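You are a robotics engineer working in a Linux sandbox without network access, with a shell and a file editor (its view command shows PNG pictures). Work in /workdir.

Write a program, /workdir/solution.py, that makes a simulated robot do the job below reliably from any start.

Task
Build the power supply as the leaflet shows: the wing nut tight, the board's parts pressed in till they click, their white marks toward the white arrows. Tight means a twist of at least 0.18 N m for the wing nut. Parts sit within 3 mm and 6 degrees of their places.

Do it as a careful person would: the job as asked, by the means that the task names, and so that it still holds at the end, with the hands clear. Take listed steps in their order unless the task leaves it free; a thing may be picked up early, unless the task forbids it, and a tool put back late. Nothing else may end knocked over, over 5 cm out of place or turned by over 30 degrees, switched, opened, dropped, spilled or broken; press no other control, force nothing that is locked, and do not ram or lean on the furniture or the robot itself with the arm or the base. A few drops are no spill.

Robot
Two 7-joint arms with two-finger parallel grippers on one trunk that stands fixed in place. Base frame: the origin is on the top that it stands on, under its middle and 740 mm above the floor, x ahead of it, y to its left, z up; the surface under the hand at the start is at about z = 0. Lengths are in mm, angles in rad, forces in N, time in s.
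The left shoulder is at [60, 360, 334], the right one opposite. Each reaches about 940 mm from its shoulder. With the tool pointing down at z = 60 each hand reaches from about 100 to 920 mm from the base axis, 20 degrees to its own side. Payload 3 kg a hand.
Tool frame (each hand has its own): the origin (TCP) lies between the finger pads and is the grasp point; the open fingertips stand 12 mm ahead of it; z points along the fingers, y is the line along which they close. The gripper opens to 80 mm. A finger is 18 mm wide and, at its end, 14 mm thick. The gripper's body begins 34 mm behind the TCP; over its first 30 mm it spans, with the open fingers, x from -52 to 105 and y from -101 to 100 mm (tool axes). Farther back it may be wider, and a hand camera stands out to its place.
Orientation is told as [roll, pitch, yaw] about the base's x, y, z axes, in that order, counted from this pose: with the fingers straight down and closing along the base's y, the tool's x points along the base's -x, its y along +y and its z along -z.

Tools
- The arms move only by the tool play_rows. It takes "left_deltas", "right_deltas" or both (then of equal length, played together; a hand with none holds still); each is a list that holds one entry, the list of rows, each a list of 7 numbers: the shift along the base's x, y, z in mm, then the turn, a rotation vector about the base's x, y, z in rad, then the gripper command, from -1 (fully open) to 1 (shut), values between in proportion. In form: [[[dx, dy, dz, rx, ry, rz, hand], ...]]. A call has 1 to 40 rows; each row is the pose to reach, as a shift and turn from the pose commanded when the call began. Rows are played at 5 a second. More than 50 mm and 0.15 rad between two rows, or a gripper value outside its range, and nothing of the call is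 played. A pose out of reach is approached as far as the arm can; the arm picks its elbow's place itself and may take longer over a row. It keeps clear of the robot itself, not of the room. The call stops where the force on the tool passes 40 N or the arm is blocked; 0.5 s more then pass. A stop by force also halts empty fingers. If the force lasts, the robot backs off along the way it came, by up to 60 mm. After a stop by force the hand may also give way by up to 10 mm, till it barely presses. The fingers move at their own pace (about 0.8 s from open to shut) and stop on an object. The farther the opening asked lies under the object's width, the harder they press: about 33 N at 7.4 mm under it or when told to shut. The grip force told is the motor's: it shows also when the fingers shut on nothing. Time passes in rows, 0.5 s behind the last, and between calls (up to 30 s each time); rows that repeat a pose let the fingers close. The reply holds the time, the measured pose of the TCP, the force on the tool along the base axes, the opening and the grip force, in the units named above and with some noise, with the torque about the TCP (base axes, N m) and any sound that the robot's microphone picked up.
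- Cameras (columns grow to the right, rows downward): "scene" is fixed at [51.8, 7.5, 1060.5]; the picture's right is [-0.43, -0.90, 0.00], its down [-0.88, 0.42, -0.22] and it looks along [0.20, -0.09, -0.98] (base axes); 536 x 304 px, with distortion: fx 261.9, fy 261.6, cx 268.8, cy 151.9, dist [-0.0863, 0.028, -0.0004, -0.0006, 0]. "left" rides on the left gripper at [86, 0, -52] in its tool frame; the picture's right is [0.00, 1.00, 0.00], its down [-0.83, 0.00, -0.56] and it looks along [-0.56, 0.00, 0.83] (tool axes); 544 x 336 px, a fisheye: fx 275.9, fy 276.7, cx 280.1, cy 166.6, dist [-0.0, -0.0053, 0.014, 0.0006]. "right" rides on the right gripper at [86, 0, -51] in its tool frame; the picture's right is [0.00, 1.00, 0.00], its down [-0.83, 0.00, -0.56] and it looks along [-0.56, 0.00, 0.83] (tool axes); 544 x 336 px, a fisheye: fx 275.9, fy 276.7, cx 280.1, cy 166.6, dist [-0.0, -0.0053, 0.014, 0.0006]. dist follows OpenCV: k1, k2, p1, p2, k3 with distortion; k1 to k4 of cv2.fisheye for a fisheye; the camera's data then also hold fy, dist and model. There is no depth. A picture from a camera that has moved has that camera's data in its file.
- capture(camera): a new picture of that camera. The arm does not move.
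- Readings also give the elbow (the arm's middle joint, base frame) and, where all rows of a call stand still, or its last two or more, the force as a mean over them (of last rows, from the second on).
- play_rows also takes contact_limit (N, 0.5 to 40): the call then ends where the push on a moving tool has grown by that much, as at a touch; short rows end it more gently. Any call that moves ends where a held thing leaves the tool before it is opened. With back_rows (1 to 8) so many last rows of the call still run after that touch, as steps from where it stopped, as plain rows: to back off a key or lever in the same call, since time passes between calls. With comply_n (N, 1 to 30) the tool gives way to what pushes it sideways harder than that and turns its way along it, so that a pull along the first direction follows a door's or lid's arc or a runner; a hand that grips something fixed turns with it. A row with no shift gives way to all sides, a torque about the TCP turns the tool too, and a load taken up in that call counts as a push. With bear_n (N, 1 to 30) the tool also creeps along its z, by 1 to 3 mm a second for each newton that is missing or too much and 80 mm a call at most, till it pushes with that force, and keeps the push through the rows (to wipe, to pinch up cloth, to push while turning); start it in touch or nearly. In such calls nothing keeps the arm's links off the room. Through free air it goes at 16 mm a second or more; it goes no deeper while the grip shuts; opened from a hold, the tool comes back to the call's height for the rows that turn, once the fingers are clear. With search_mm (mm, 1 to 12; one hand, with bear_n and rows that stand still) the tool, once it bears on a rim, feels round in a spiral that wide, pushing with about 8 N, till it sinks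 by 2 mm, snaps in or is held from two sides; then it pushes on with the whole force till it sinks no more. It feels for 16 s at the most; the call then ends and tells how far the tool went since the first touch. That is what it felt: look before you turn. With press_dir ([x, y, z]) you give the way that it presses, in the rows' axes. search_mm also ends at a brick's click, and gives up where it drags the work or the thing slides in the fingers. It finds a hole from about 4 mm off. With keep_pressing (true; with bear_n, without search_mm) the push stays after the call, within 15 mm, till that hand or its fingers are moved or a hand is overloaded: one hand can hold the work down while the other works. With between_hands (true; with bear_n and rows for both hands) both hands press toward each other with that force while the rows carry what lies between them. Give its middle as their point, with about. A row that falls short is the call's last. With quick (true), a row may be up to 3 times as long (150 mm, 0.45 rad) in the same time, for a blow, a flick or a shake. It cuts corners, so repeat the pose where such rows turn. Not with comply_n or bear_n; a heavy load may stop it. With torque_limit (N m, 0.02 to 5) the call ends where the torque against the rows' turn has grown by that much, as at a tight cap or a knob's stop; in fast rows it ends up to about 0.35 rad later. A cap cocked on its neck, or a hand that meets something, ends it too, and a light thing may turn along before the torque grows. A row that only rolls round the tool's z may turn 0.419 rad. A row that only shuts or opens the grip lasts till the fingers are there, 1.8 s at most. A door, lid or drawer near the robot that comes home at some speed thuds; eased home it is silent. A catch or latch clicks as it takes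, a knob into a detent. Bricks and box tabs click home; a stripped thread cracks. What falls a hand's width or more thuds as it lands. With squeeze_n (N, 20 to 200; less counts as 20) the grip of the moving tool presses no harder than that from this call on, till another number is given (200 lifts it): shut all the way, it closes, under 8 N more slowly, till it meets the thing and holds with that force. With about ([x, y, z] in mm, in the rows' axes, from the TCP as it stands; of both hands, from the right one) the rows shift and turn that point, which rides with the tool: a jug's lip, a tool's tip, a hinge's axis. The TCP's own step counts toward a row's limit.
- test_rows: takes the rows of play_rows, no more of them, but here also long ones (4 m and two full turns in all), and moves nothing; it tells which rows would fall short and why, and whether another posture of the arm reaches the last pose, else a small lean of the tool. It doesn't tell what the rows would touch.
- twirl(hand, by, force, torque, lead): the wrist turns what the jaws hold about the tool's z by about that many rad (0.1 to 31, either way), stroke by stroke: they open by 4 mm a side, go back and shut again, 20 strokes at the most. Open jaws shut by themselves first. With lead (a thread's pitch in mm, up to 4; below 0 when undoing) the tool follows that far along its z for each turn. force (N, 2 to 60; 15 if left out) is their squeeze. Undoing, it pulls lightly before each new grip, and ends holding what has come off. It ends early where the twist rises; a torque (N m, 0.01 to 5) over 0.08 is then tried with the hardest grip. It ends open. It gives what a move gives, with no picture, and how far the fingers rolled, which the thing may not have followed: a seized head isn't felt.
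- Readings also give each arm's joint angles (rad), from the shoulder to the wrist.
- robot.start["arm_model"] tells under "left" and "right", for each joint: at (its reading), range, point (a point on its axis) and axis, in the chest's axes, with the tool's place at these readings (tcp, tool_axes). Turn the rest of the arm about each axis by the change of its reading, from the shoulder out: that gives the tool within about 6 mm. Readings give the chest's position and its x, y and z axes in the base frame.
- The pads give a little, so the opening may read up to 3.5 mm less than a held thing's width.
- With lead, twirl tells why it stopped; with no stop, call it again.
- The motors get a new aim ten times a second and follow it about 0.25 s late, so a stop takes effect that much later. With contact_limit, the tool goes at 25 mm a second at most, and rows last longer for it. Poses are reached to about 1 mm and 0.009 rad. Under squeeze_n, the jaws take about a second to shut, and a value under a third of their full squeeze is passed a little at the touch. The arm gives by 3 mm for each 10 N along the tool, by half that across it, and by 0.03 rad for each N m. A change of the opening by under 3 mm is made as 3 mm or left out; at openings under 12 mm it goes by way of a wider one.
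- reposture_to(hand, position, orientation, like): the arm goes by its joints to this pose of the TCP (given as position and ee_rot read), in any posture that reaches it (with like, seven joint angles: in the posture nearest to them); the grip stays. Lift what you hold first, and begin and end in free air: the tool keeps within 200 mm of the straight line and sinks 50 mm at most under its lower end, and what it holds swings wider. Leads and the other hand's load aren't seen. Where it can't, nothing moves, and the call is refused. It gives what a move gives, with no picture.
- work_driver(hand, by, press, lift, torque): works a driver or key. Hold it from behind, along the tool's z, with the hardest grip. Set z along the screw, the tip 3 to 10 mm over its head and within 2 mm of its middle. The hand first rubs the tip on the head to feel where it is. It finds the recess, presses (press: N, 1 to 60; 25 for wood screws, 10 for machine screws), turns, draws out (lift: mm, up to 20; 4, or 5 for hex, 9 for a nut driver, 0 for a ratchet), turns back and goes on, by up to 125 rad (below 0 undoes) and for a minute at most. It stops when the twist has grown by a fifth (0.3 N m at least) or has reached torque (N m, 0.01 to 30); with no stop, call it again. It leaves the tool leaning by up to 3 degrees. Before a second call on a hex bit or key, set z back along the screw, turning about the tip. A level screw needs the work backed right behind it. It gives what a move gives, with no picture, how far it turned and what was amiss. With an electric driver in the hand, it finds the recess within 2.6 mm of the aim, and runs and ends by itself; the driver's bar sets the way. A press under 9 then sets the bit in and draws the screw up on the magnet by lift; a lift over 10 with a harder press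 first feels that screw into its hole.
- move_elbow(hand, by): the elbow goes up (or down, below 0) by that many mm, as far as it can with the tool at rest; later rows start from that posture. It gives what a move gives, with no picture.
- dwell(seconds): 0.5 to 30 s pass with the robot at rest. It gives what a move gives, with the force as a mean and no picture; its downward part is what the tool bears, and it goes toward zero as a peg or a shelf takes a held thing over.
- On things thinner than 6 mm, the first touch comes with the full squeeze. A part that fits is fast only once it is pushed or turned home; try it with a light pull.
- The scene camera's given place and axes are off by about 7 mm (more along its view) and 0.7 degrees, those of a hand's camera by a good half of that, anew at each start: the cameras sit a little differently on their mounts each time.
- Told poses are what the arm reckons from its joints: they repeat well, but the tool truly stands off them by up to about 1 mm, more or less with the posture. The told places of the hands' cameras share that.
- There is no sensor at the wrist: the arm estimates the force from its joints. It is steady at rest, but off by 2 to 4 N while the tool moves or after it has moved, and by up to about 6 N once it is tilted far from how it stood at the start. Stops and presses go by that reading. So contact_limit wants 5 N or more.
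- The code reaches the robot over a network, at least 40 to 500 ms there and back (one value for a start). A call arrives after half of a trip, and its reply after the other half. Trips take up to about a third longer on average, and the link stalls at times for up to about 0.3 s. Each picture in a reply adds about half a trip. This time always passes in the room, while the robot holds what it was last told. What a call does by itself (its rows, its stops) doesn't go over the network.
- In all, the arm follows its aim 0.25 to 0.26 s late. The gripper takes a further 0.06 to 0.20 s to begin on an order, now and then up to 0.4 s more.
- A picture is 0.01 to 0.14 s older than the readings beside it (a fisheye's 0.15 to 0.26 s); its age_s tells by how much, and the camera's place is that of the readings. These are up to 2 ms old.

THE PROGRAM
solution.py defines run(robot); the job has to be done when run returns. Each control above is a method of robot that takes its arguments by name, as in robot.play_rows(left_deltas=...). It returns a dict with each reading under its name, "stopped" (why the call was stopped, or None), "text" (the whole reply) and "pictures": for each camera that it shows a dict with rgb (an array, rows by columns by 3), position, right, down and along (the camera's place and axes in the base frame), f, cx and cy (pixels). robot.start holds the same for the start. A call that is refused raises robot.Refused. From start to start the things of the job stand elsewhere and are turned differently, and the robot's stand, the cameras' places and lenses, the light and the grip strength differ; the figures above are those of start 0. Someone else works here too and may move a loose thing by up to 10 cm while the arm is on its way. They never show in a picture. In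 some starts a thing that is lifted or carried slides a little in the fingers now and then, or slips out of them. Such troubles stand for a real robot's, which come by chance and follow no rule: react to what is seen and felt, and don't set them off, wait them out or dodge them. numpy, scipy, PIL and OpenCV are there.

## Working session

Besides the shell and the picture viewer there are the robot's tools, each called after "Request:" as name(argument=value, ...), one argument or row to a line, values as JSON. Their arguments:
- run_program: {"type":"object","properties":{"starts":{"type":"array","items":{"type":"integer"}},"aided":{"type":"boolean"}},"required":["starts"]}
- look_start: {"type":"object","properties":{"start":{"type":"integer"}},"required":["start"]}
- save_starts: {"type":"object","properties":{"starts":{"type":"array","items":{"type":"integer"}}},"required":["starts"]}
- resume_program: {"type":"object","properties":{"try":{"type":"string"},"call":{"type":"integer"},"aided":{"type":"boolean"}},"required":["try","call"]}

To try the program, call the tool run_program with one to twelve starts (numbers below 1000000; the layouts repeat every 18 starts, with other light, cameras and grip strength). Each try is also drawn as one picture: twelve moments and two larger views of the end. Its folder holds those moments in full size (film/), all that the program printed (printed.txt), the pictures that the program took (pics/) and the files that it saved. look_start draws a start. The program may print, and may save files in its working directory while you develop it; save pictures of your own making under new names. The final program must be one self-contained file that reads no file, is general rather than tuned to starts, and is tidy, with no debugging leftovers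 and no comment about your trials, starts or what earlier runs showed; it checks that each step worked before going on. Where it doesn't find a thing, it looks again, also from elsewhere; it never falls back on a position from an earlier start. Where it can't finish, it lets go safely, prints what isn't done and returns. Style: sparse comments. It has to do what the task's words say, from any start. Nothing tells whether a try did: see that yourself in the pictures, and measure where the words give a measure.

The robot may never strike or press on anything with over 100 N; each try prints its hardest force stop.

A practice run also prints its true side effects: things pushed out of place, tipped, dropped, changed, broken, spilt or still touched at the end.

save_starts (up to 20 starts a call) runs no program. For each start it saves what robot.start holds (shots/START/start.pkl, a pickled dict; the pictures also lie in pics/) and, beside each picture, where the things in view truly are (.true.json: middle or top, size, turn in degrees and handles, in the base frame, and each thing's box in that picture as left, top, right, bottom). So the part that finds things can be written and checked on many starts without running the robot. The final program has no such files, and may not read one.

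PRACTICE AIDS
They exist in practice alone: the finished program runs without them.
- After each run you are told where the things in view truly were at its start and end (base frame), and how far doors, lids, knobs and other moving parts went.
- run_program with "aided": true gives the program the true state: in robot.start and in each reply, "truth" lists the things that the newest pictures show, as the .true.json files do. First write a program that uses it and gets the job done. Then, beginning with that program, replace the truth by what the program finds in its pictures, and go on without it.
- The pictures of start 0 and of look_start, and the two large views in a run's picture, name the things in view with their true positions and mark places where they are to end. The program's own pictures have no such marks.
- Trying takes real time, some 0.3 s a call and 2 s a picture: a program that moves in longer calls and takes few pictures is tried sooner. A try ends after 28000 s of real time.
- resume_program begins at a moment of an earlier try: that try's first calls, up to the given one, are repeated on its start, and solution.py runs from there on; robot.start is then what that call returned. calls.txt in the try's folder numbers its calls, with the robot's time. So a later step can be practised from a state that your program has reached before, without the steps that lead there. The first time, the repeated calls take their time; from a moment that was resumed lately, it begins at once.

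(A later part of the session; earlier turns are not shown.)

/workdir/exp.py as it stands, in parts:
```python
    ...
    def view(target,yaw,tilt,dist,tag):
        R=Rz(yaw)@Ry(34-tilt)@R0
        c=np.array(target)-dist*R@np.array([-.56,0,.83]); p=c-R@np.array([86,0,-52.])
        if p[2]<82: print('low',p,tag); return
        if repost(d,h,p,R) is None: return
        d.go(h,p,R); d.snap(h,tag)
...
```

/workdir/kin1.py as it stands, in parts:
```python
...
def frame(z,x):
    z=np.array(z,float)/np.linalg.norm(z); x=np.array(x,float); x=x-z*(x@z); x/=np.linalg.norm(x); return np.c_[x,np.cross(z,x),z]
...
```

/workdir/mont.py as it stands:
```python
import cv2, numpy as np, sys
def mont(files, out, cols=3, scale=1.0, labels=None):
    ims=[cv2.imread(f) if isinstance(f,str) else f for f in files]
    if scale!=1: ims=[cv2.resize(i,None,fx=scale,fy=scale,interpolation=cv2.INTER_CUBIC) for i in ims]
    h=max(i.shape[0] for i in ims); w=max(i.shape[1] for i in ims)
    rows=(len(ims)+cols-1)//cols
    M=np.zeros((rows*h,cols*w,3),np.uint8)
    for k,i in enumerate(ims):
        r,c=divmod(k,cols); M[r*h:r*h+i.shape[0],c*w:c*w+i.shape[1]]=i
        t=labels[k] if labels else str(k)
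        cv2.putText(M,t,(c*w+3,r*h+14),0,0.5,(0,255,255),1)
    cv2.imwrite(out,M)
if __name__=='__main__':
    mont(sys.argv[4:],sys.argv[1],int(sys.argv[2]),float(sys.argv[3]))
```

View /workdir/tmp/a.png

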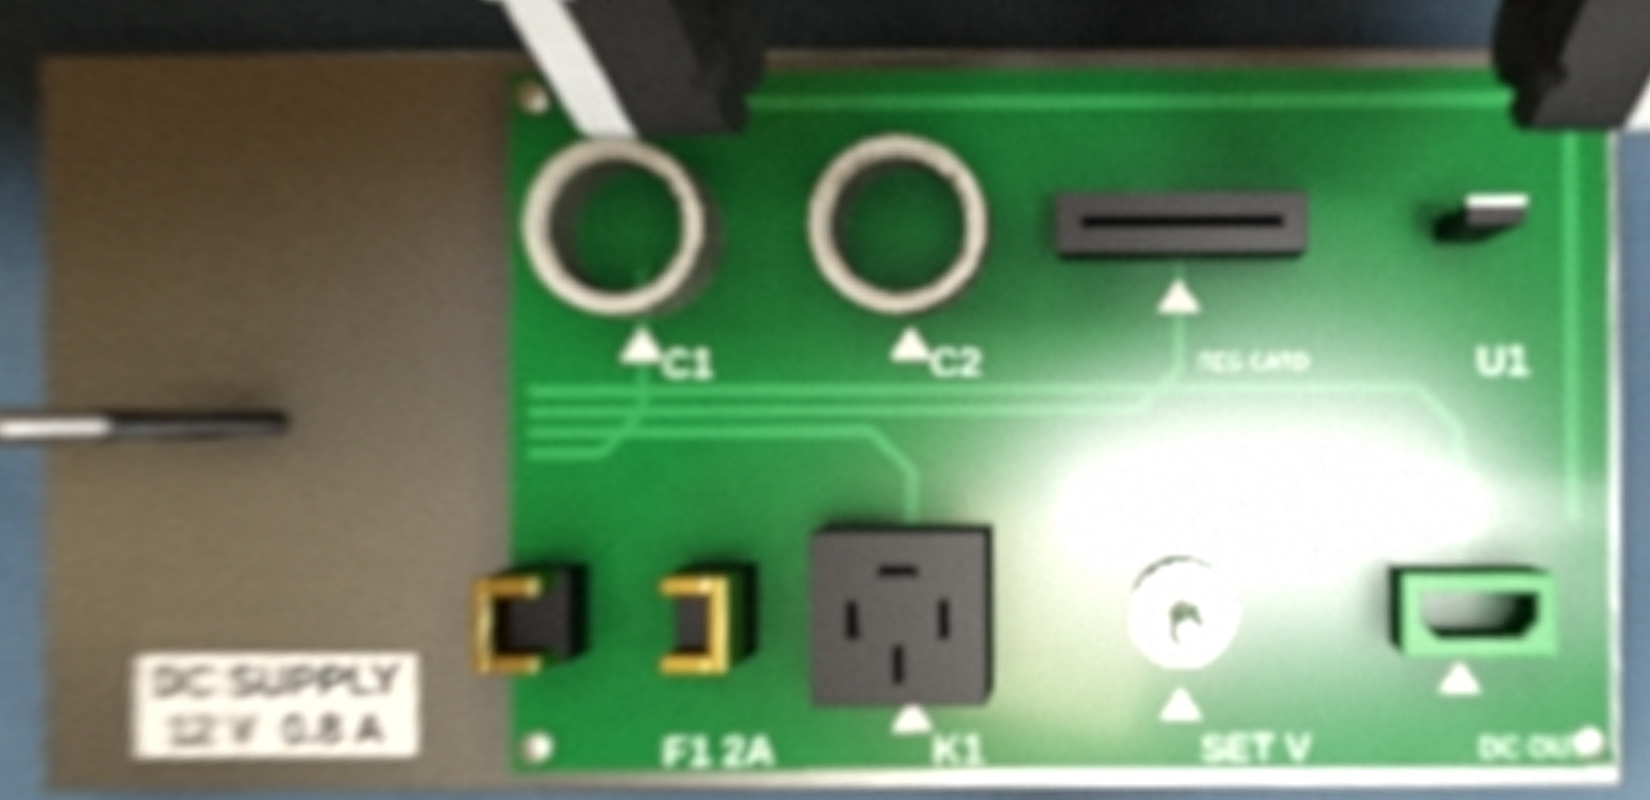

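```bash
mkdir -p /workdir/src; cd /workdir/src; cat > 10_base.py <<'E'
"""Builds the power supply with two arms, guided by the hand cameras. Lengths are in mm."""
import cv2
import numpy as np
from scipy import ndimage
from scipy.spatial.transform import Rotation

HANDS = ("left", "right")
UP = np.array([0.0, 0.0, 1.0])


class Trouble(Exception):
    """A step did not work."""


# ---------------------------------------------------------------- poses (4 x 4 matrices)

def pose(position=(0, 0, 0), axes=np.eye(3)):
    result = np.eye(4)
    result[:3, :3], result[:3, 3] = axes, position
    return result


def shift(x=0.0, y=0.0, z=0.0):
    return pose((x, y, z))


def turn(axes, degrees):
    return pose(axes=Rotation.from_euler(axes, degrees, degrees=True).as_matrix())


def twist(six):
    return pose(six[:3], Rotation.from_rotvec(six[3:6]).as_matrix())


def inverse(frame):
    return pose(-frame[:3, :3].T @ frame[:3, 3], frame[:3, :3].T)


def carry(frame, points):
    return np.asarray(points) @ frame[:3, :3].T + frame[:3, 3]


def unit(vectors):
    return vectors / (np.linalg.norm(vectors, axis=-1, keepdims=True) + 1e-12)


def gap(first, second):
    """Distance in mm and angle in degrees between two poses."""
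    step = inverse(first) @ second
    return np.linalg.norm(step[:3, 3]), np.degrees(Rotation.from_matrix(step[:3, :3]).magnitude())


def heading(vector):
    return np.degrees(np.arctan2(vector[1], vector[0]))


def lean(frame):
    return np.degrees(np.arccos(np.clip(frame[2, 2], -1, 1)))


DOWN = turn("y", 180)

E
cat > 20_shape.py <<'E'

# ---------------------------------------------------------------- shapes

PAINTS = {
    "mat": (90, 120, 150), "pcb": (25, 115, 45), "trace": (55, 165, 85), "white": (230, 228, 220),
    "black": (42, 42, 45), "hole": (12, 12, 12), "steel": (140, 135, 130), "brass": (190, 145, 45),
    "green": (60, 165, 75), "orange": (225, 120, 35), "blue": (30, 55, 160), "red": (135, 25, 30),
    "copper": (170, 70, 20), "yellow": (185, 150, 30), "grey": (150, 150, 152), "hand": (128, 128, 128),
    "other": (128, 128, 128),
}
PAINT = {name: index for index, name in enumerate(PAINTS)}
COLOURS = np.array(list(PAINTS.values()), float)
SHADE_UNKNOWN = np.isin(np.arange(len(PAINTS)), [PAINT["steel"], PAINT["other"], PAINT["hand"]])


def circle(x, y, radius, corners=24):
    angles = (np.arange(corners) + 0.5) * 2 * np.pi / corners
    radius = radius * (1 + (np.pi / corners) ** 2 / 3)
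    return np.c_[x + radius * np.cos(angles), y + radius * np.sin(angles)]


def rectangle(x, y, dx, dy):
    return np.array([[-1, -1], [1, -1], [1, 1], [-1, 1]]) * (dx / 2, dy / 2) + (x, y)


class Shape:
    """Painted convex prisms. Their edges are kept as short pieces, with the faces that meet there."""

    def __init__(self, piece=4.0):
        self.piece = piece
        self.planes, self.starts, self.paints = np.zeros((0, 4)), [], []
        self.ends, self.faces, self.smooth = np.zeros((0, 2, 3)), np.zeros((0, 2, 3)), np.zeros(0, bool)
        self.corners = np.zeros((0, 3))

    def prism(self, outline, low, high, paint, frame=np.eye(4)):
        outline = np.asarray(outline, float)
        after = np.roll(outline, -1, 0)
        if np.sum(outline[:, 0] * after[:, 1] - outline[:, 1] * after[:, 0]) < 0:
            return self.prism(outline[::-1], low, high, paint, frame)
        count, axis = len(outline), frame[:3, 2]
        bottom, top = (carry(frame, np.c_[outline, np.full(count, z)]) for z in (low, high))
        sides = unit(np.cross(np.roll(top, -1, 0) - top, axis))
        normals = np.vstack([sides, axis, -axis])
        reach = np.sum(normals * np.vstack([top, top[0], bottom[0]]), 1)
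        self.starts.append(len(self.planes))
        self.paints.append(PAINT[paint])
        self.planes = np.vstack([self.planes, np.c_[normals, reach]])
        self.corners = np.vstack([self.corners, bottom, top])
        edges = [(top[i - 1], top[i], sides[i - 1], axis, False) for i in range(count)]
        if high - low > 0.5:
            edges += [(bottom[i - 1], bottom[i], sides[i - 1], -axis, False) for i in range(count)]
            edges += [(bottom[i], top[i], sides[i - 1], sides[i], count > 10) for i in range(count)]
        ends, faces, smooth = [], [], []
        for first, last, face, other_face, rounded in edges:
            stops = np.linspace(first, last, 2 + int(np.linalg.norm(last - first) / self.piece - 0.37))
            ends += list(zip(stops[:-1], stops[1:]))
            faces += [(face, other_face)] * (len(stops) - 1)
            smooth += [rounded] * (len(stops) - 1)
        self.ends, self.faces = np.vstack([self.ends, ends]), np.vstack([self.faces, faces])
        self.smooth = np.r_[self.smooth, smooth]
        return self

    def box(self, x, y, dx, dy, low, high, paint, frame=np.eye(4)):
        return self.prism(rectangle(x, y, dx, dy), low, high, paint, frame)

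    def rod(self, x, y, diameter, low, high, paint, frame=np.eye(4)):
        return self.prism(circle(x, y, diameter / 2, 24 if diameter > 9 else 12), low, high, paint, frame)

    def mark(self, outline, level, paint, frame=np.eye(4)):
        return self.prism(outline, level - 0.05, level + 0.05, paint, frame)

    def cast(self, place, rays):
        """Depth, paint and normal where rays from the origin meet the shape at that place."""
        normals = self.planes[:, :3] @ place[:3, :3].T
        slope = (rays @ normals.T).astype(np.float32)
        slope[slope == 0] = 1e-9
        depth = (self.planes[:, 3] + normals @ place[:3, 3]).astype(np.float32) / slope
        entering = np.where(slope < 0, depth, -np.inf)
        near = np.maximum.reduceat(entering, self.starts, 1)
        far = np.minimum.reduceat(np.where(slope > 0, depth, np.inf), self.starts, 1)
        near[(near > far) | (near < 0)] = np.inf
        first = near.min(1)
        face = np.argmax(entering == first[:, None], 1)
        return first, np.array(self.paints)[near.argmin(1)], normals[face]


def cast(things, rays, background="other"):
    depth, paint = np.full(len(rays), np.inf), np.full(len(rays), PAINT[background])
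    normal, owner = np.zeros((len(rays), 3)), np.full(len(rays), -1)
    for index, (shape, place) in enumerate(things):
        hit, hit_paint, hit_normal = shape.cast(place, rays)
        nearer = hit < depth
        depth[nearer], paint[nearer], normal[nearer] = hit[nearer], hit_paint[nearer], hit_normal[nearer]
        owner[nearer] = index
    return depth, paint, normal, owner

E
cat > 30_view.py <<'E'

# ---------------------------------------------------------------- pictures and fitting

class View:
    """A hand camera's picture. `tool` is the hand's pose, `mount` the camera's pose on the hand."""

    def __init__(self, picture, hand, tool, mount, opening):
        self.rgb = picture["rgb"].astype(np.float32)
        self.focal = np.array([picture["f"], picture["fy"]])
        self.centre = np.array([picture["cx"], picture["cy"]])
        self.bend = np.r_[np.asarray(picture["dist"])[::-1], 1.0]
        self.hand, self.tool, self.mount, self.opening = hand, tool, mount, opening
        self.hiding = []

    @property
    def camera(self):
        return self.tool @ self.mount

    def project(self, points):
        across = np.hypot(points[..., 0], points[..., 1]) + 1e-9
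        angle = np.minimum(np.arctan2(across, points[..., 2]), 1.5)
        scale = angle * np.polyval(self.bend, angle ** 2) / across
        return points[..., :2] * scale[..., None] * self.focal + self.centre

    def rays(self, pixels):
        flat = (pixels - self.centre) / self.focal
        bent = angle = np.linalg.norm(flat, axis=-1) + 1e-9
        for _ in range(6):
            angle = bent / np.polyval(self.bend, angle ** 2)
        return np.concatenate([flat * (np.sin(angle) / bent)[..., None], np.cos(angle)[..., None]], -1)

    def pixels(self, points):
        return self.project(carry(inverse(self.camera), points))

    def inside(self, pixels, border=3):
        size = np.array(self.rgb.shape[1::-1])
        within = np.all((pixels > border) & (pixels < size - 1 - border), -1)
        return within & (np.linalg.norm(pixels - self.centre, axis=-1) < 1.05 * self.focal[0])

    def obstacles(self):
        """The own hand and other known things in the way, in the camera's frame."""
        from_tool, from_base = inverse(self.mount), inverse(self.camera)
        own = [(shape, from_tool @ place) for shape, place in hand_shapes(self.opening)]
        return own + [(shape, from_base @ place) for shape, place in self.hiding]


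def sample(image, pixels):
    flat = pixels.reshape(len(pixels), -1, 2).astype(np.float32)
    values = cv2.remap(image, flat[..., 0], flat[..., 1], cv2.INTER_CUBIC, borderMode=cv2.BORDER_REPLICATE)
    return values.reshape(pixels.shape[:-1] + image.shape[2:])


class Edges:
    """The edge pieces of a shape that a view should show, with the contrast found across each."""

    STEP = 0.5

    def __init__(self, view, shape, place, reach, background):
        ends = carry(place, shape.ends)
        middle = ends.mean(1)
        facing = np.einsum("nfk,nk->nf", shape.faces @ place[:3, :3].T, unit(middle)) < 0
        pixels = view.project(ends)
        along = pixels[:, 1] - pixels[:, 0]
        length = np.linalg.norm(along, axis=1)
        shown = np.where(shape.smooth, facing[:, 0] != facing[:, 1], facing.any(1))
        index = np.flatnonzero(shown & (length > 1) & view.inside(view.project(middle), reach + 2))
        spot, across = view.project(middle[index]), unit(along[index]) @ [[0, 1], [-1, 0]]
        probes = view.rays(spot + np.array([0, -0.9, 0.9])[:, None, None] * across).reshape(-1, 3)
        found = cast([(shape, place)] + view.obstacles(), probes, background)
        depth, paint, normal, owner = (a.reshape((3, len(index)) + a.shape[1:]) for a in found)
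        distance = np.linalg.norm(middle[index], axis=1)
        hidden = (depth[0] < distance - 0.7) | ((owner > 0) & (depth < distance)).any(0)
        same = paint[1] == paint[2]
        crease = np.sum(normal[1] * normal[2], 1) < 0.85
        keep = ~hidden & (~same | crease) & (owner[1:] == 0).any(0)
        self.view, self.index = view, index[keep]
        self.points = shape.ends[self.index].mean(1)
        self.spot, self.across, self.outline = spot[keep], across[keep], ~same[keep]
        self.weight = np.minimum(length[self.index] / 6, 1) * np.where(self.outline, 1, 0.5)
        self.offsets = np.arange(-reach, reach + 0.1, self.STEP)
        self.contrast = np.zeros((0, len(self.offsets)))
        if len(self.index):
            self.measure(along[self.index], paint[1, keep], paint[2, keep])

    def measure(self, along, before, after):
        steps = np.r_[self.offsets[0] - np.array([2, 1]) * self.STEP, self.offsets,
                      self.offsets[-1] + np.array([1, 2]) * self.STEP]
        grid = (self.spot[:, None, None] + self.across[:, None, None] * steps[:, None, None]
                + along[:, None, None] * np.linspace(-0.4, 0.4, 5)[:, None])
        profile = sample(self.view.rgb, grid).mean(2)
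        slope = (profile[:, 4:] - profile[:, :-4] + profile[:, 3:-1] - profile[:, 1:-3]) / (6 * self.STEP)
        expected = COLOURS[after] - COLOURS[before]
        signed = (np.linalg.norm(expected, axis=1) > 85) & ~SHADE_UNKNOWN[before] & ~SHADE_UNKNOWN[after]
        size = np.linalg.norm(slope, axis=2)
        matching = np.maximum(np.einsum("nsk,nk->ns", slope, unit(expected)), 0.25 * size)
        self.contrast = np.where(signed[:, None], matching, size)
        self.clear = self.contrast / (self.contrast + 2.5 + 0.05 * profile[:, 2:-2].mean(2))

    def expected(self, place):
        return np.sum((self.view.project(carry(place, self.points)) - self.spot) * self.across, 1)

    def nearest(self, expected, width):
        """Offset and trust of the best peak of contrast near each expected offset."""
        left, middle, right = self.contrast[:, :-2], self.contrast[:, 1:-1], self.contrast[:, 2:]
        peaks = self.offsets[1:-1] + self.STEP * np.clip(
            0.5 * (right - left) / np.maximum(2 * middle - left - right, 1e-6), -1, 1)
        merit = self.clear[:, 1:-1] ** 2 * ((middle >= left) & (middle > right))
        merit = merit * np.exp(-0.5 * ((peaks - expected[:, None]) / width) ** 2)
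        rows, best = np.arange(len(peaks)), merit.argmax(1)
        return peaks[rows, best], merit[rows, best]


def fit_edges(views, shape, locate, spread, reaches=(6, 3, 2), background="mat"):
    """Finds the numbers for which locate(numbers, view), the shape's pose in each camera, suits the pictures.

    The numbers start at zero and are expected within `spread`. Also gives the share of edges that were found.
    """
    spread = np.asarray(spread, float)
    numbers, share = np.zeros(len(spread)), 0.0
    for reach in reaches:
        sets = [Edges(view, shape, locate(numbers, view), reach + 1, background) for view in views]
        sets = [edges for edges in sets if len(edges.index)]
        if not sets:
            return numbers, 0.0

        def offsets(values):
            return [edges.expected(locate(values, edges.view)) for edges in sets]

        origin, base = numbers.copy(), np.concatenate(offsets(numbers))
        slopes = np.array([np.concatenate(offsets(numbers + step * 1e-3)) - base
                           for step in np.diag(spread)]).T * 1e3
        cuts = np.cumsum([len(edges.index) for edges in sets])[:-1]
        weight = np.concatenate([edges.weight for edges in sets])
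        for width in np.geomspace(0.7 * reach, max(0.25 * reach, 0.6), 6):
            now = base + slopes @ ((numbers - origin) / spread)
            found, trust = np.hstack([edges.nearest(at, width) for edges, at in zip(sets, np.split(now, cuts))])
            weighted = slopes.T * (trust * weight / (0.7 * width) ** 2)
            numbers = numbers + spread * np.linalg.solve(weighted @ slopes + np.eye(len(spread)),
                                                         weighted @ (found - now) - numbers / spread)
        outline = weight * np.concatenate([edges.outline for edges in sets])
        share = np.sum(np.minimum(trust / 0.3, 1) * outline) / (np.sum(outline) + 3)
    return numbers, share

E
cd ..; cat > devlib.py <<'E'
import pickle, glob, os
from mont import mont
def load(*names):
    g={}
    for n in names: exec(compile(open(glob.glob(f'/workdir/src/{n}*')[0]).read(),n,'exec'),g)
    return g
globals().update(load('10','20','25','30'))
NOM=np.array([[0,-.8271,-.5622],[1,0,0],[0,-.5622,.8271]])
def campose(p): return pose(p['position'],Rotation.from_matrix(np.c_[p['right'],p['down'],p['along']]).as_matrix())
def nominal(h): return pose([86,0,-52 if h=='left' else -51],Rotation.from_matrix(NOM).as_matrix())
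def mkview(e,corr=np.zeros(6)):
    h=e['hand']; N=nominal(h)
    return View(e['pic'],h,campose(e['pic'])@inverse(N),N@twist(corr),e['last'][h+'_width'])
def overlay(v,shape,place,scale=4,pad=12,box=None,gain=1,bg='mat',draw=True,size=None):
    E=Edges(v,shape,place,1,bg); uv=v.project(carry(place,shape.ends[E.index]))
    allp=v.project(carry(place,shape.corners if box is None else box)).reshape(-1,2)
    x0,y0=np.clip(allp.min(0)-pad,0,[540,330]).astype(int); x1,y1=np.clip(allp.max(0)+pad,[x0+3,y0+3],[544,336]).astype(int)
    if size: scale=size/max(x1-x0,y1-y0)
    im=np.clip(255*(v.rgb[y0:y1,x0:x1,::-1]/255)**(1/gain),0,255).astype(np.uint8)
    im=cv2.resize(im,None,fx=scale,fy=scale,interpolation=cv2.INTER_CUBIC)
    if draw:
        for a,b in ((uv-[x0,y0]+.5)*scale-.5):
            a,b=a+(b-a)*.25,a+(b-a)*.75
            cv2.line(im,tuple((a*16).astype(int).tolist()),tuple((b*16).astype(int).tolist()),(255,0,255),1,cv2.LINE_AA,4)
    return cv2.rotate(im,cv2.ROTATE_180)
def fitdims(items,build,dims,free,nx,sx,rounds=(5,3,2,2,2),bg='mat',verbose=True,x=None,sd=1.5):
    """items: list of (view, locate(x)); joint fit of dims and x"""
    dims=dict(dims); x=np.zeros(nx) if x is None else x.copy(); d0=np.array([dims[k] for k in free]); sx=np.array(sx,float)
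    for reach in rounds:
        sh=build(**dims); mids=sh.ends.mean(1); dm=[]
        for k in free:
            s2=build(**{**dims,k:dims[k]+1e-4}); dm.append((s2.ends.mean(1)-mids)*1e4 if len(s2.ends)==len(mids) else 0*mids)
        S=[];J=[]
        for v,loc in items:
            T=loc(x); E=Edges(v,sh,T,reach+1,bg)
            if not len(E.index): continue
            f=lambda T,P:np.sum((v.project(carry(T,P))-E.spot)*E.across,1)
            J.append(np.array([f(loc(x+np.eye(nx)[i]*sx[i]*1e-3),E.points)*1e3 for i in range(nx)]+[f(T,E.points+m[E.index]*sd*1e-3)*1e3 for m in dm]).T); S.append(E)
        cuts=np.cumsum([len(e.index) for e in S])[:-1]; J=np.vstack(J); w=np.concatenate([e.weight for e in S]); z=np.zeros(J.shape[1])
        z0=np.r_[x/sx,(np.array([dims[k] for k in free])-d0)/sd]
        for width in np.geomspace(.7*reach,max(.25*reach,.6),8):
            now=J@z; found,trust=np.hstack([e.nearest(a,width) for e,a in zip(S,np.split(now,cuts))])
            W=J.T*(trust*w/(.7*width)**2); H=W@J+np.eye(len(z)); z+=np.linalg.solve(H,W@(found-now)-(z+z0))
        x=x+z[:nx]*sx
        for k,dz in zip(free,z[nx:]): dims[k]+=dz*sd
        if verbose: print('rms',np.sqrt(np.sum(trust*(found-now)**2)/trust.sum()).round(3),'share',np.mean(np.minimum(trust/.3,1)).round(2),len(w))
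    sig=np.sqrt(np.diag(np.linalg.inv(H)))[nx:]*sd
    if verbose: print(', '.join(f'{k}={dims[k]:.2f}'+(f'(±{s:.1f})' if s>.15 else '') for k,s in zip(free,sig)))
    return dims,x
E
cat > src/25_models.py <<'E'

SIDE = turn("yz", (90, 0)) @ turn("z", 90)      # outlines in (y, z), drawn out along x
FRONT = turn("x", 90)                           # outlines in (x, z), drawn out along -y

FINGER = (Shape()
          .box(0, 4.5, 18, 9, -6, 12, "hand").box(0, 11.5, 18, 5, -6, 12, "hand")
          .prism([(5, -6), (14, -5), (27, -24), (15, -24)], -10, 10, "hand", SIDE)
          .box(0, 21, 21, 12, -36, -24, "hand"))
PALM = Shape().box(0, 0, 44, 204, -100, -34, "hand")


def hand_shapes(opening):
    half = shift(y=opening / 2)
    return [(FINGER, half), (FINGER, turn("z", 180) @ half), (PALM, np.eye(4))]
E
cat > fitboard.py <<'E'
from devlib import *
import sys
def board(zc,zb,by0,by1,bx,xr,xf,c1,c2,cy,uy,ky,sy,py,fy,fx,a1,a2,a3,a4,a5,ah,aw,ro,ri,rz,cdx,cdy,cz,csx,csy,kd,kz,pdx,pdy,pz,sd,sz,shd,shz,udx,udy,uz,ux,utx,utz,fo,fi,fdx,fz,fb,lx,ly,ldx,ldy,sty,stz,std,scx,scy0,scy1,t1,t2,t3,t4,tw,t5,t6,kp,kq,kl,kw,pix,piy,level=2):
    s=Shape()
    s.box(0,0,150,320,0,zc,'steel').box(0,(by0+by1)/2,bx,by1-by0,zb-1.6,zb,'pcb')
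    s.mark(rectangle(lx,ly,ldx,ldy),zc,'white')
    for x,y in((xr-a1,c1),(xr-a1,c2),(xr-a2,cy),(xf-a3,ky),(xf-a4,sy),(xf-a5,py)):
        s.mark([(x+ah/2,y),(x-ah/2,y+aw/2),(x-ah/2,y-aw/2)],zb,'white')
    if level<1: return s
    for y in(c1,c2):
        s.rod(xr,y,ro,zb,rz,'white').mark(circle(xr,y,ri/2),rz,'black')
    s.box(xr,cy,cdx,cdy,zb,cz,'black').mark(rectangle(xr,cy,csx,csy),cz,'hole')
    s.box(xf,ky,kd,kd,zb,kz,'black')
    for r in(rectangle(xf+kp,ky,kw,kl),rectangle(xf-kq,ky,kl,kw),rectangle(xf,ky+kp,kl,kw),rectangle(xf,ky-kp,kl,kw)): s.mark(r,kz,'hole')
    s.box(xf,py,pdx,pdy,zb,pz,'green').mark(rectangle(xf,py,pix,piy),pz,'black')
    s.rod(xf,sy,sd,zb,sz,'white').rod(xf,sy,shd,sz,shz,'steel')
    s.box(ux,uy,udx,udy,zb,uz,'black').box(ux+udx/2-utx/2,uy,utx,udy,uz,utz,'steel')
    for k in(-1,1):
        s.box(fx,fy+k*(fo+fi)/2,fdx,fo-fi,zb,fb,'black')
        for j in(-1,1): s.box(fx+j*(fdx/2-1.25),fy+k*(fo+fi)/2,2.5,fo-fi,fb,fz,'brass')
        s.box(fx,fy+k*(fo-1.25),fdx,2.5,fb,fz,'brass')
    s.rod(0,sty,std,zc,stz,'steel')
    for x in(-scx,scx):
        for y in(scy0,scy1): s.rod(x,y,5,zb,zb+1.5,'steel')
    for x,y0 in((t1,-118),(t2,-62),(t3,-8)): s.mark(rectangle(x,(y0+60)/2,tw,60-y0),zb,'trace')
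    s.mark(rectangle(t5,-45,tw,200),zb,'trace').mark(rectangle(22,t6,85,tw),zb,'trace')
    return s
D=dict(zc=3,zb=9,by0=-158,by1=64,bx=142,xr=40,xf=-38,c1=38,c2=-17,cy=-72,uy=-127,ky=-17,sy=-72,py=-127,fy=38,fx=-38,a1=25,a2=15,a3=22,a4=22,a5=16,ah=7,aw=8,ro=33,ri=26,rz=19,cdx=12,cdy=48,cz=19,csx=2.4,csy=38,kd=34,kz=19,pdx=16,pdy=29,pz=18,sd=21,sz=14,shd=6,shz=28,udx=4.5,udy=10,uz=24,ux=40,utx=1.5,utz=30,fo=23,fi=11,fdx=17,fz=27,fb=18,lx=-58,ly=112,ldx=21,ldy=58,sty=112,stz=59,std=6,scx=66,scy0=-153,scy1=59,t1=7,t2=2.5,t3=-2,t4=-6,tw=2,t5=65,t6=-150,kp=8.5,kq=8.5,kl=7,kw=1.8,pix=10,piy=22)
if __name__=='__main__':
    L=pickle.load(open('runs/007_start3/log.pkl','rb'))[:20]
    Vs=[mkview(e) for e in L]
    def items(): return [(v,lambda x,v=v:inverse(v.tool@nominal('left')@twist(x[:6]))@shift(335+x[6],20+x[7],0)@turn('z',x[8])) for v in Vs]
    sx=[4,4,4,.01,.01,.01,.5,.5,.3]
    D,x=fitdims(items(),lambda **k:board(**k,level=0),D,'zc zb by0 by1 bx c1 c2 cy ky sy py a1 a2 a3 a4 a5 lx ly'.split(),9,sx,(9,6,4,3,2),sd=3); print(x.round(4))
    for v in Vs: v.mount=nominal('left')@twist(x[:6])
    D,x=fitdims(items(),board,D,list(D),9,sx,(6,5,4,3,2,2),x=x); print(x.round(4))
    pickle.dump((D,x),open('tmp/board.pkl','wb'))
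    s=board(**D); I=items()
    mont([overlay(I[i][0],s,I[i][1](x),3.2,gain=1.3) for i in(4,15)],'tmp/a.png',1)
E
time python3 fitboard.py
```

```text
rms 0.698 share 0.98 7611
rms 0.541 share 0.98 7748
rms 0.465 share 0.95 7793
rms 0.414 share 0.92 7824
rms 0.37 share 0.88 7853
zc=7.16, zb=15.39, by0=-154.33, by1=59.85, bx=136.23, c1=33.93, c2=-18.23, cy=-70.46, ky=-18.26, sy=-70.50, py=-124.69, a1=24.69, a2=15.57, a3=19.03, a4=16.99, a5=11.90, lx=-57.49, ly=112.99
[ 8.0350e-01  2.5005e+00 -6.0120e-01 -5.0000e-03 -7.0000e-04  3.2000e-03
 -1.3880e-01  6.6630e-01  2.3400e-02]
rms 0.755 share 0.87 23736
rms 0.612 share 0.9 22593
rms 0.532 share 0.86 23654
rms 0.437 share 0.82 23429
rms 0.372 share 0.77 22929
rms 0.372 share 0.77 23736
zc=7.34, zb=15.83, by0=-154.18, by1=59.77, bx=135.80, xr=35.95, xf=-36.23, c1=33.80, c2=-18.32, cy=-70.38, uy=-124.48, ky=-18.32, sy=-70.37, py=-124.44, fy=35.65, fx=-36.20, a1=20.86, a2=11.79, a3=20.85, a4=18.85, a5=13.83, ah=7.13, aw=9.66, ro=32.42, ri=25.01, rz=26.26, cdx=10.65, cdy=45.61, cz=27.72, csx=2.05, csy=36.45(±0.2), kd=31.63, kz=16.21, pdx=14.92, pdy=27.74, pz=16.54, sd=21.00(±1.5), sz=14.00(±1.5), shd=5.03, shz=24.91, udx=-0.11, udy=9.92, uz=31.49, ux=37.47, utx=0.42, utz=35.35, fo=24.20, fi=12.31, fdx=16.41, fz=31.95, fb=24.42, lx=-57.32, ly=112.44, ldx=20.50, ldy=56.69, sty=111.89, stz=58.76(±0.2), std=4.81, scx=66.19, scy0=-153.46, scy1=59.13, t1=5.82, t2=1.76, t3=-2.28, t4=-6.00(±1.5), tw=2.23, t5=66.59, t6=-155.24, kp=8.29, kq=8.05(±0.7), kl=7.07(±1.0), kw=0.18(±0.2), pix=12.24, piy=21.14(±0.2)
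[ 7.2880e-01  2.5573e+00 -6.3600e-01 -5.5000e-03 -4.0000e-04  3.1000e-03
 -7.0100e-02  6.5740e-01  4.2300e-02]
real	0m11.901s
user	0m17.271s
sys	0m0.268s
```

View /workdir/tmp/a.png

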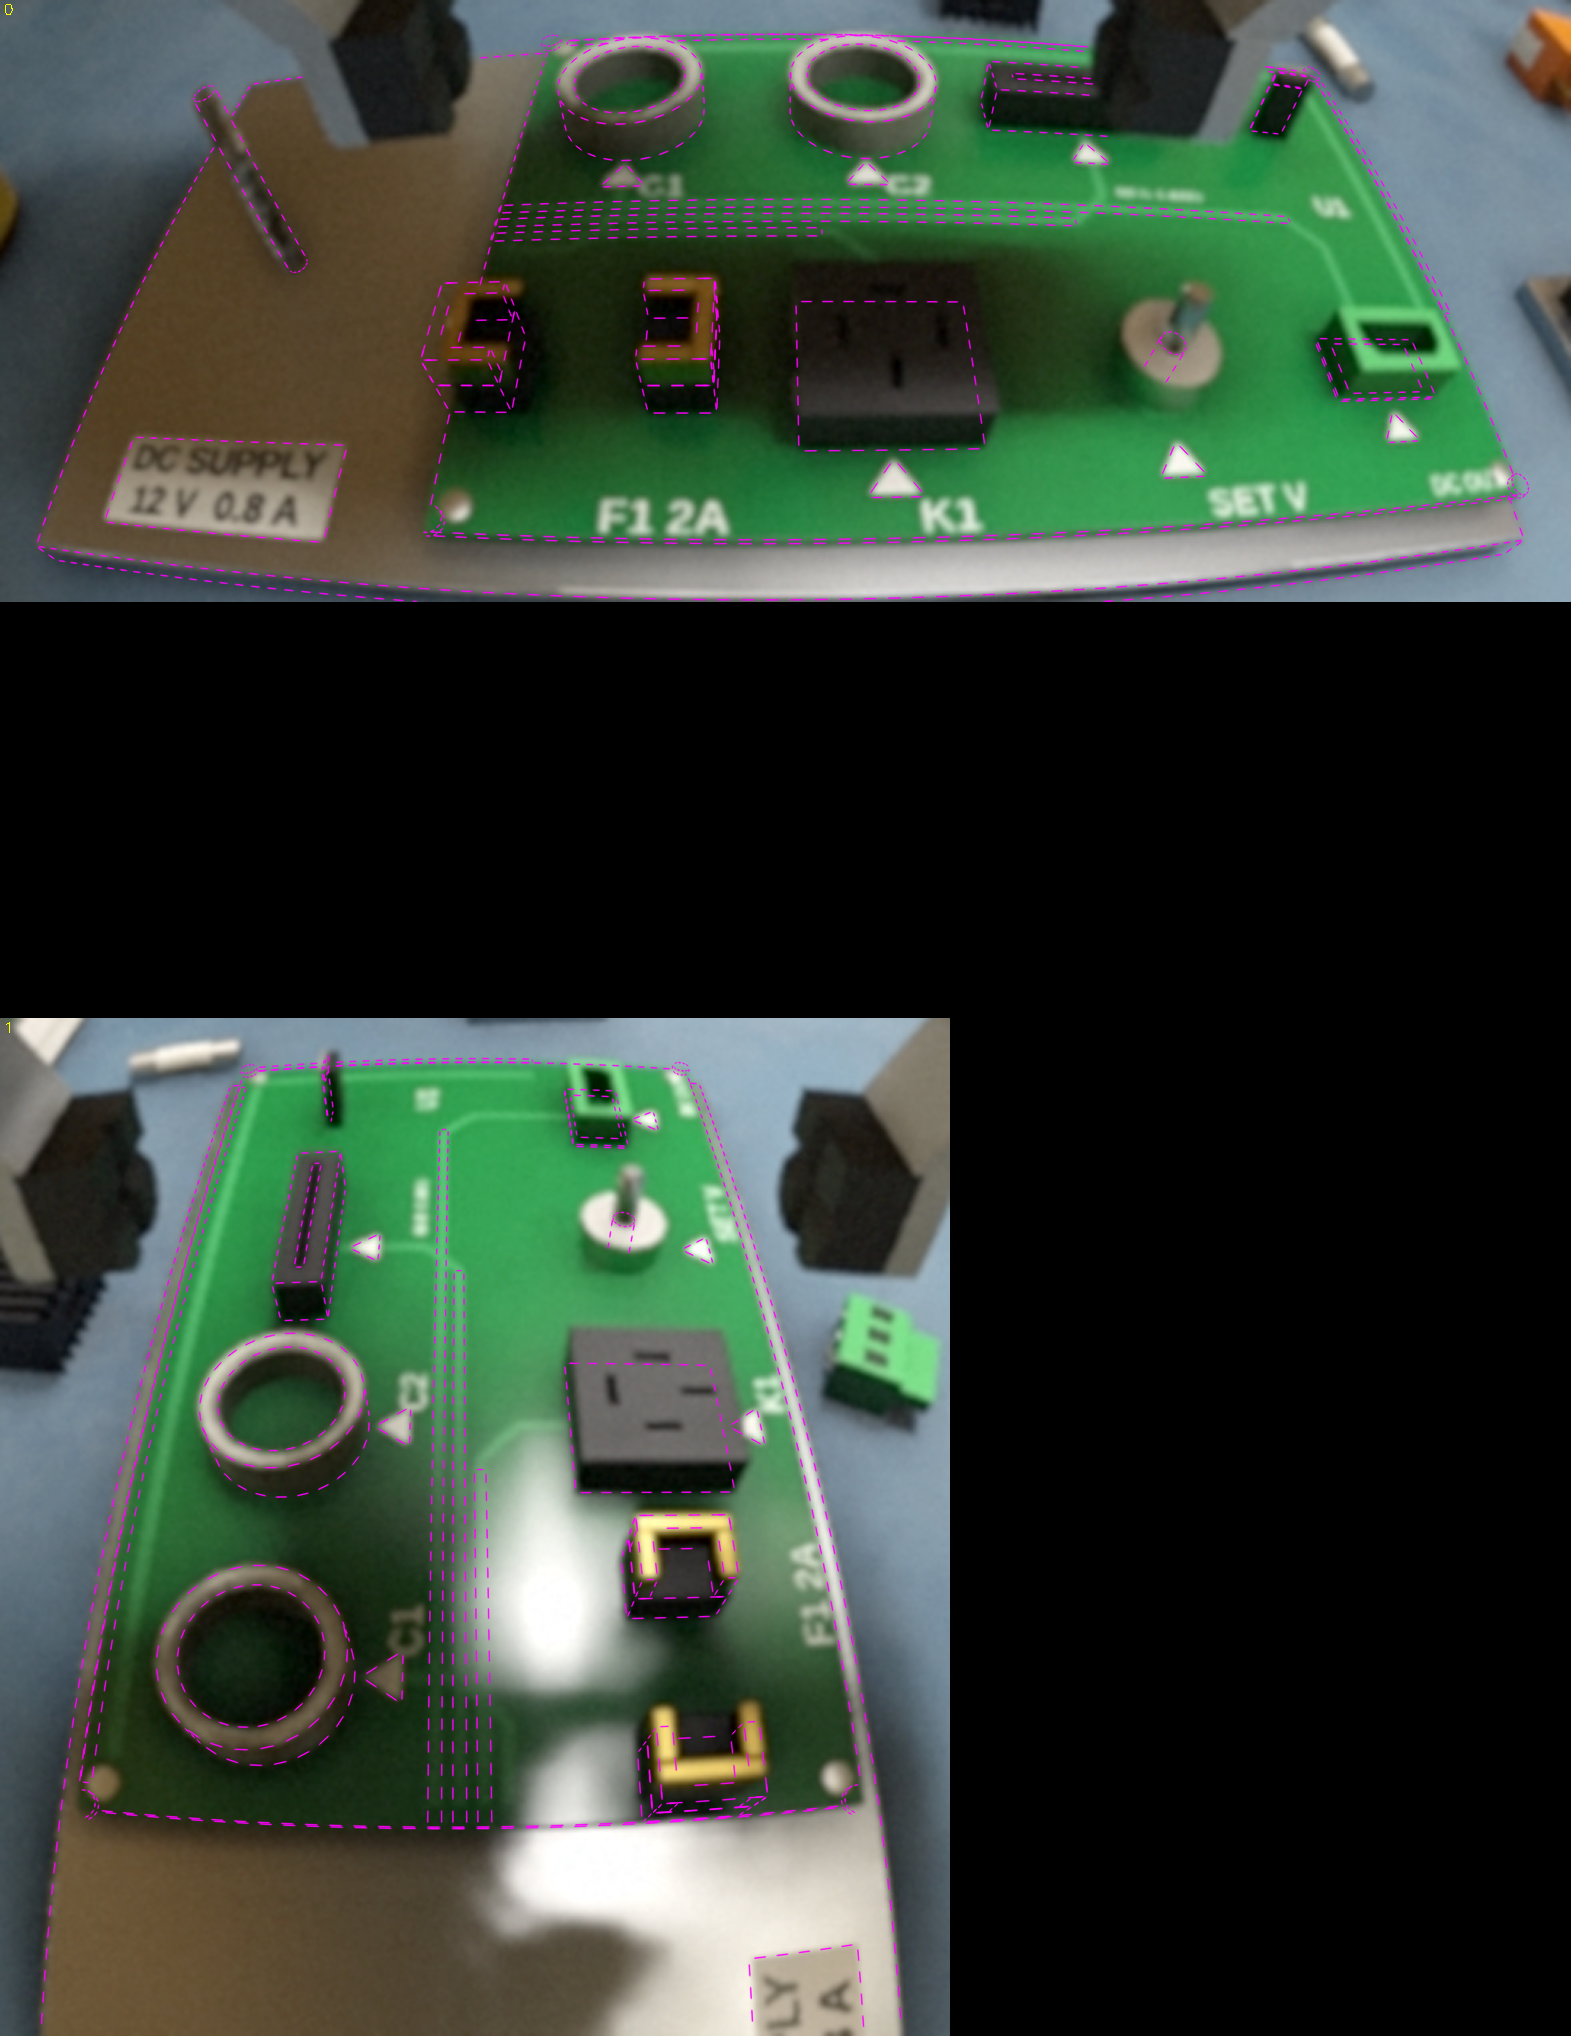

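```bash
cd /workdir; cat > fb2.py <<'E'
from fitboard import *
D,x=pickle.load(open('tmp/board.pkl','rb'))
D.update(kz=27,kw=1.6,kl=7,kq=8.2,pz=27,pix=9.5,piy=21.5,sd=19,sz=25,shd=5.5,shz=38,udx=4.5,ux=36,utx=1.4,uz=31,utz=37,fy=33.8,fo=22.5,fi=11,fz=35,fb=25,scx=62.5,scy0=-149,scy1=54.5,t5=61.5,t6=-147)
L=pickle.load(open('runs/007_start3/log.pkl','rb'))[:20]
Vs=[mkview(e,x[:6]) for e in L]
def items(): return [(v,lambda x,v=v:inverse(v.tool@nominal('left')@twist(x[:6]))@shift(335+x[6],20+x[7],0)@turn('z',x[8])) for v in Vs]
sx=[4,4,4,.01,.01,.01,.5,.5,.3]
D,x=fitdims(items(),board,D,list(D),9,sx,(5,4,3,3,2,2),x=x); print(x.round(4))
pickle.dump((D,x),open('tmp/board2.pkl','wb'))
s=board(**D); I=items(); ims=[]
for (cx,cy,r),vs in(((36,-124,12),(9,11,17,18)),((-36,-70,12),(6,7,17,18)),((-36,-124,15),(9,10,11,18)),((-36,34,24),(0,1,2,14)),((-36,-18,18),(3,5,15,16))):
    box=np.array([[cx+a,cy+b,z] for a in(-r,r) for b in(-r,r) for z in(16,38)])
    for i in vs: ims.append(overlay(I[i][0],s,I[i][1](x),box=box,pad=2,size=330,gain=1.4))
mont(ims,'tmp/a.png',4)
E
python3 fb2.py
```

```text
rms 0.53 share 0.94 25634
rms 0.478 share 0.93 25350
rms 0.422 share 0.89 25424
rms 0.422 share 0.89 25424
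rms 0.377 share 0.85 25495
rms 0.377 share 0.85 25501
zc=7.36, zb=15.92, by0=-154.10, by1=59.77, bx=135.69, xr=35.94, xf=-36.19, c1=33.81, c2=-18.31, cy=-70.35, uy=-124.23, ky=-18.24, sy=-70.28, py=-124.33, fy=33.80, fx=-36.15, a1=20.84, a2=11.78, a3=20.81, a4=18.85, a5=13.85, ah=7.19, aw=9.63, ro=32.42, ri=25.01, rz=26.27, cdx=10.66, cdy=45.60, cz=27.73, csx=2.05, csy=36.41(±0.2), kd=31.78, kz=27.72, pdx=14.89, pdy=27.89, pz=26.82, sd=19.42, sz=25.10, shd=5.38, shz=38.78, udx=2.96, udy=9.77, uz=35.71, ux=35.37, utx=0.12, utz=35.80, fo=22.36, fi=10.39, fdx=16.50, fz=31.90, fb=24.45, lx=-57.29, ly=112.45, ldx=20.50, ldy=56.68, sty=111.88, stz=58.78(±0.2), std=4.81, scx=62.91, scy0=-149.40, scy1=54.71, t1=5.81, t2=1.74, t3=-2.30, t4=-6.00(±1.5), tw=2.43, t5=61.83, t6=-146.62, kp=8.50, kq=8.12, kl=6.92, kw=1.89, pix=8.21, piy=20.76
[ 6.8300e-01  2.5766e+00 -6.1380e-01 -5.4000e-03 -2.0000e-04  3.2000e-03
 -7.4800e-02  6.4120e-01  4.5800e-02]
```

View /workdir/tmp/a.png

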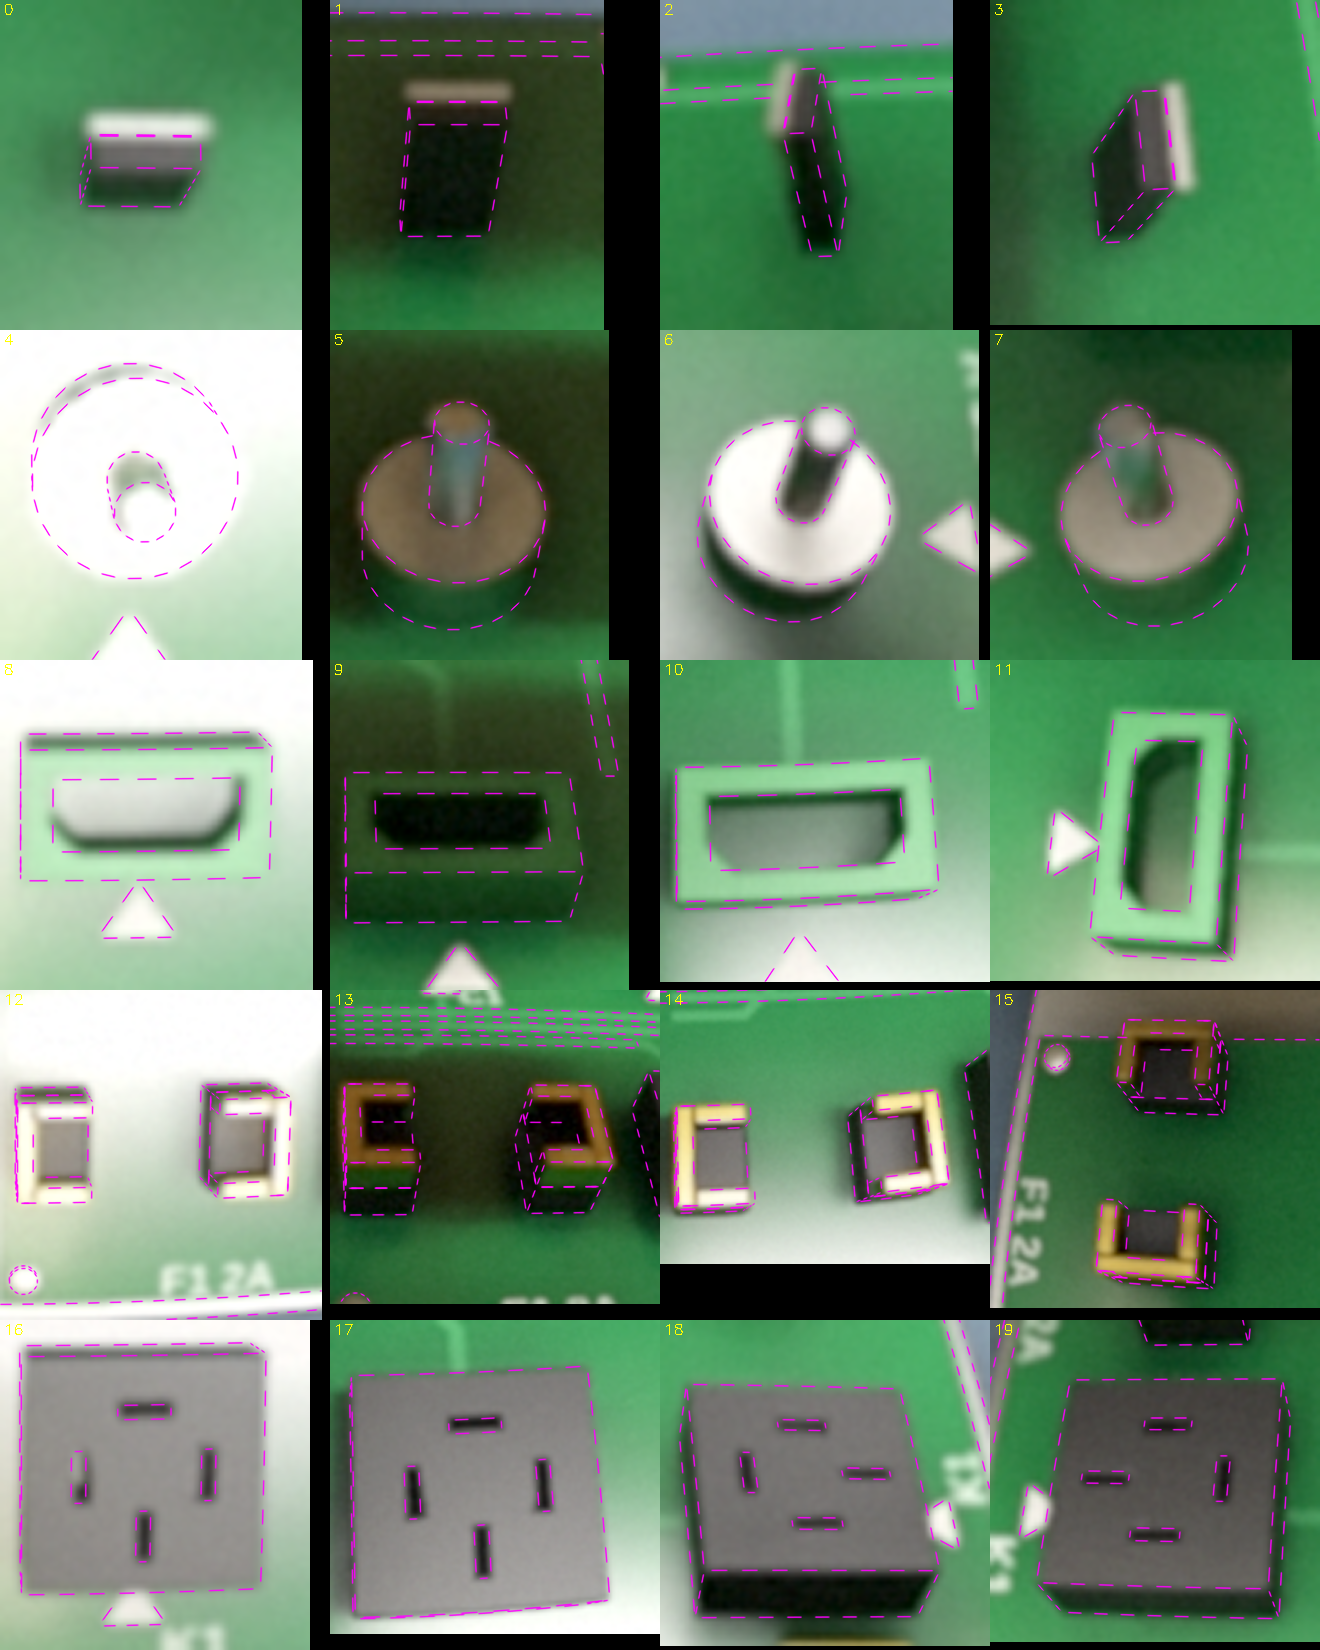

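```bash
cd /workdir
cat > chk.py <<'E'
from devlib import *
np.set_printoptions(precision=2,suppress=True,linewidth=150)
for s in range(0,18,2):
    d=pickle.load(open(f'shots/{s}/start.pkl','rb')); o=[]
    for h in HANDS:
        T=pose(d[h+'_position'],Rotation.from_euler('xyz',d[h+'_ee_rot']).as_matrix())@DOWN
        M=inverse(T)@campose(d['pictures'][h]); o+=[M[:3,3],np.degrees(Rotation.from_matrix(NOM.T@M[:3,:3]).as_rotvec())]
    print(s,*o)
ims=[]
for s in(0,13,3,12,10,14):
    d=pickle.load(open(f'shots/{s}/start.pkl','rb')); p=d['pictures']['scene']; C=campose(p); K=np.array([[p['f'],0,p['cx']],[0,p['fy'],p['cy']],[0,0,1]])
    im=cv2.resize(p['rgb'][...,::-1],None,fx=1.6,fy=1.6)
    def line(a,b,col):
        P=carry(inverse(C),np.linspace(a,b,40)); P=P[(P[:,2]>50)&(np.hypot(P[:,0],P[:,1])<1.4*P[:,2])]
        if len(P)<2: return
        uv=cv2.projectPoints(P,np.zeros(3),np.zeros(3),K,p['dist'])[0][:,0]*1.6; cv2.polylines(im,[uv.astype(np.int32)],False,col,1)
    T={t['name'].split()[-1]:t for t in json.load(open(f'shots/{s}/pics/000_scene.true.json'))['things']} if (json:=__import__('json')) else 0
    cx,cy={0:(385,-80),13:(285,-80),3:(335,20),12:(335,20),10:(335,-30),14:(285,20)}[s]
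    line([cx+400,-700,0],[cx+400,700,0],(0,0,255)); line([-100,cy+620,0],[800,cy+620,0],(0,0,255)); line([-100,cy-620,0],[800,cy-620,0],(0,0,255))
    line([50,0,0],[50,0,800],(0,255,255)); line([0,0,0],[0,0,800],(255,0,255))
    l=T['leaflet']; F=shift(l['centre'][0],l['centre'][1])@turn('z',l['yaw']+90)
    c=carry(F,[[-96,-210,0],[-96,210,0],[40,210,265],[40,-210,265]])
    for i in range(4): line(c[i-1],c[i],(255,0,0))
    ims.append(im)
mont(ims,'tmp/a.png',2)
E
python3 chk.py
```

```text
0 [ 86.7   -0.63 -51.7 ] [-0.    0.06  0.07] [ 86.01  -0.46 -50.18] [-0.    0.09  0.04]
2 [ 86.3    0.57 -51.8 ] [-0.02 -0.01 -0.  ] [ 86.6   0.1 -51.6] [-0.02  0.07 -0.01]
4 [ 87.    0.7 -52. ] [-0.11 -0.01 -0.03] [ 86.6    0.57 -51.67] [-0.03  0.02  0.04]
6 [ 85.8   0.1 -51.9] [ 0.07  0.02 -0.03] [ 86.3   0.  -51.7] [ 0.01  0.01 -0.11]
8 [ 87.15  -0.01 -51.66] [-0.06  0.02  0.02] [ 86.9  -0.1 -51.3] [-0.03 -0.   -0.01]
10 [ 86.2  -0.6 -52. ] [-0.02 -0.07  0.01] [ 86.2  -0.1 -51.5] [-0.03 -0.07  0.  ]
12 [ 86.8   0.5 -51.8] [-0.09  0.05  0.01] [ 86.6   0.4 -51.3] [-0.09  0.08  0.01]
14 [ 86.3   -0.83 -52.  ] [ 0.03 -0.09  0.05] [ 86.6  -0.1 -51.4] [ 0.02 -0.01  0.01]
16 [ 86.7   0.3 -51.9] [ 0.02  0.02 -0.11] [ 86.6   0.6 -51.5] [ 0.01 -0.01 -0.08]
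```

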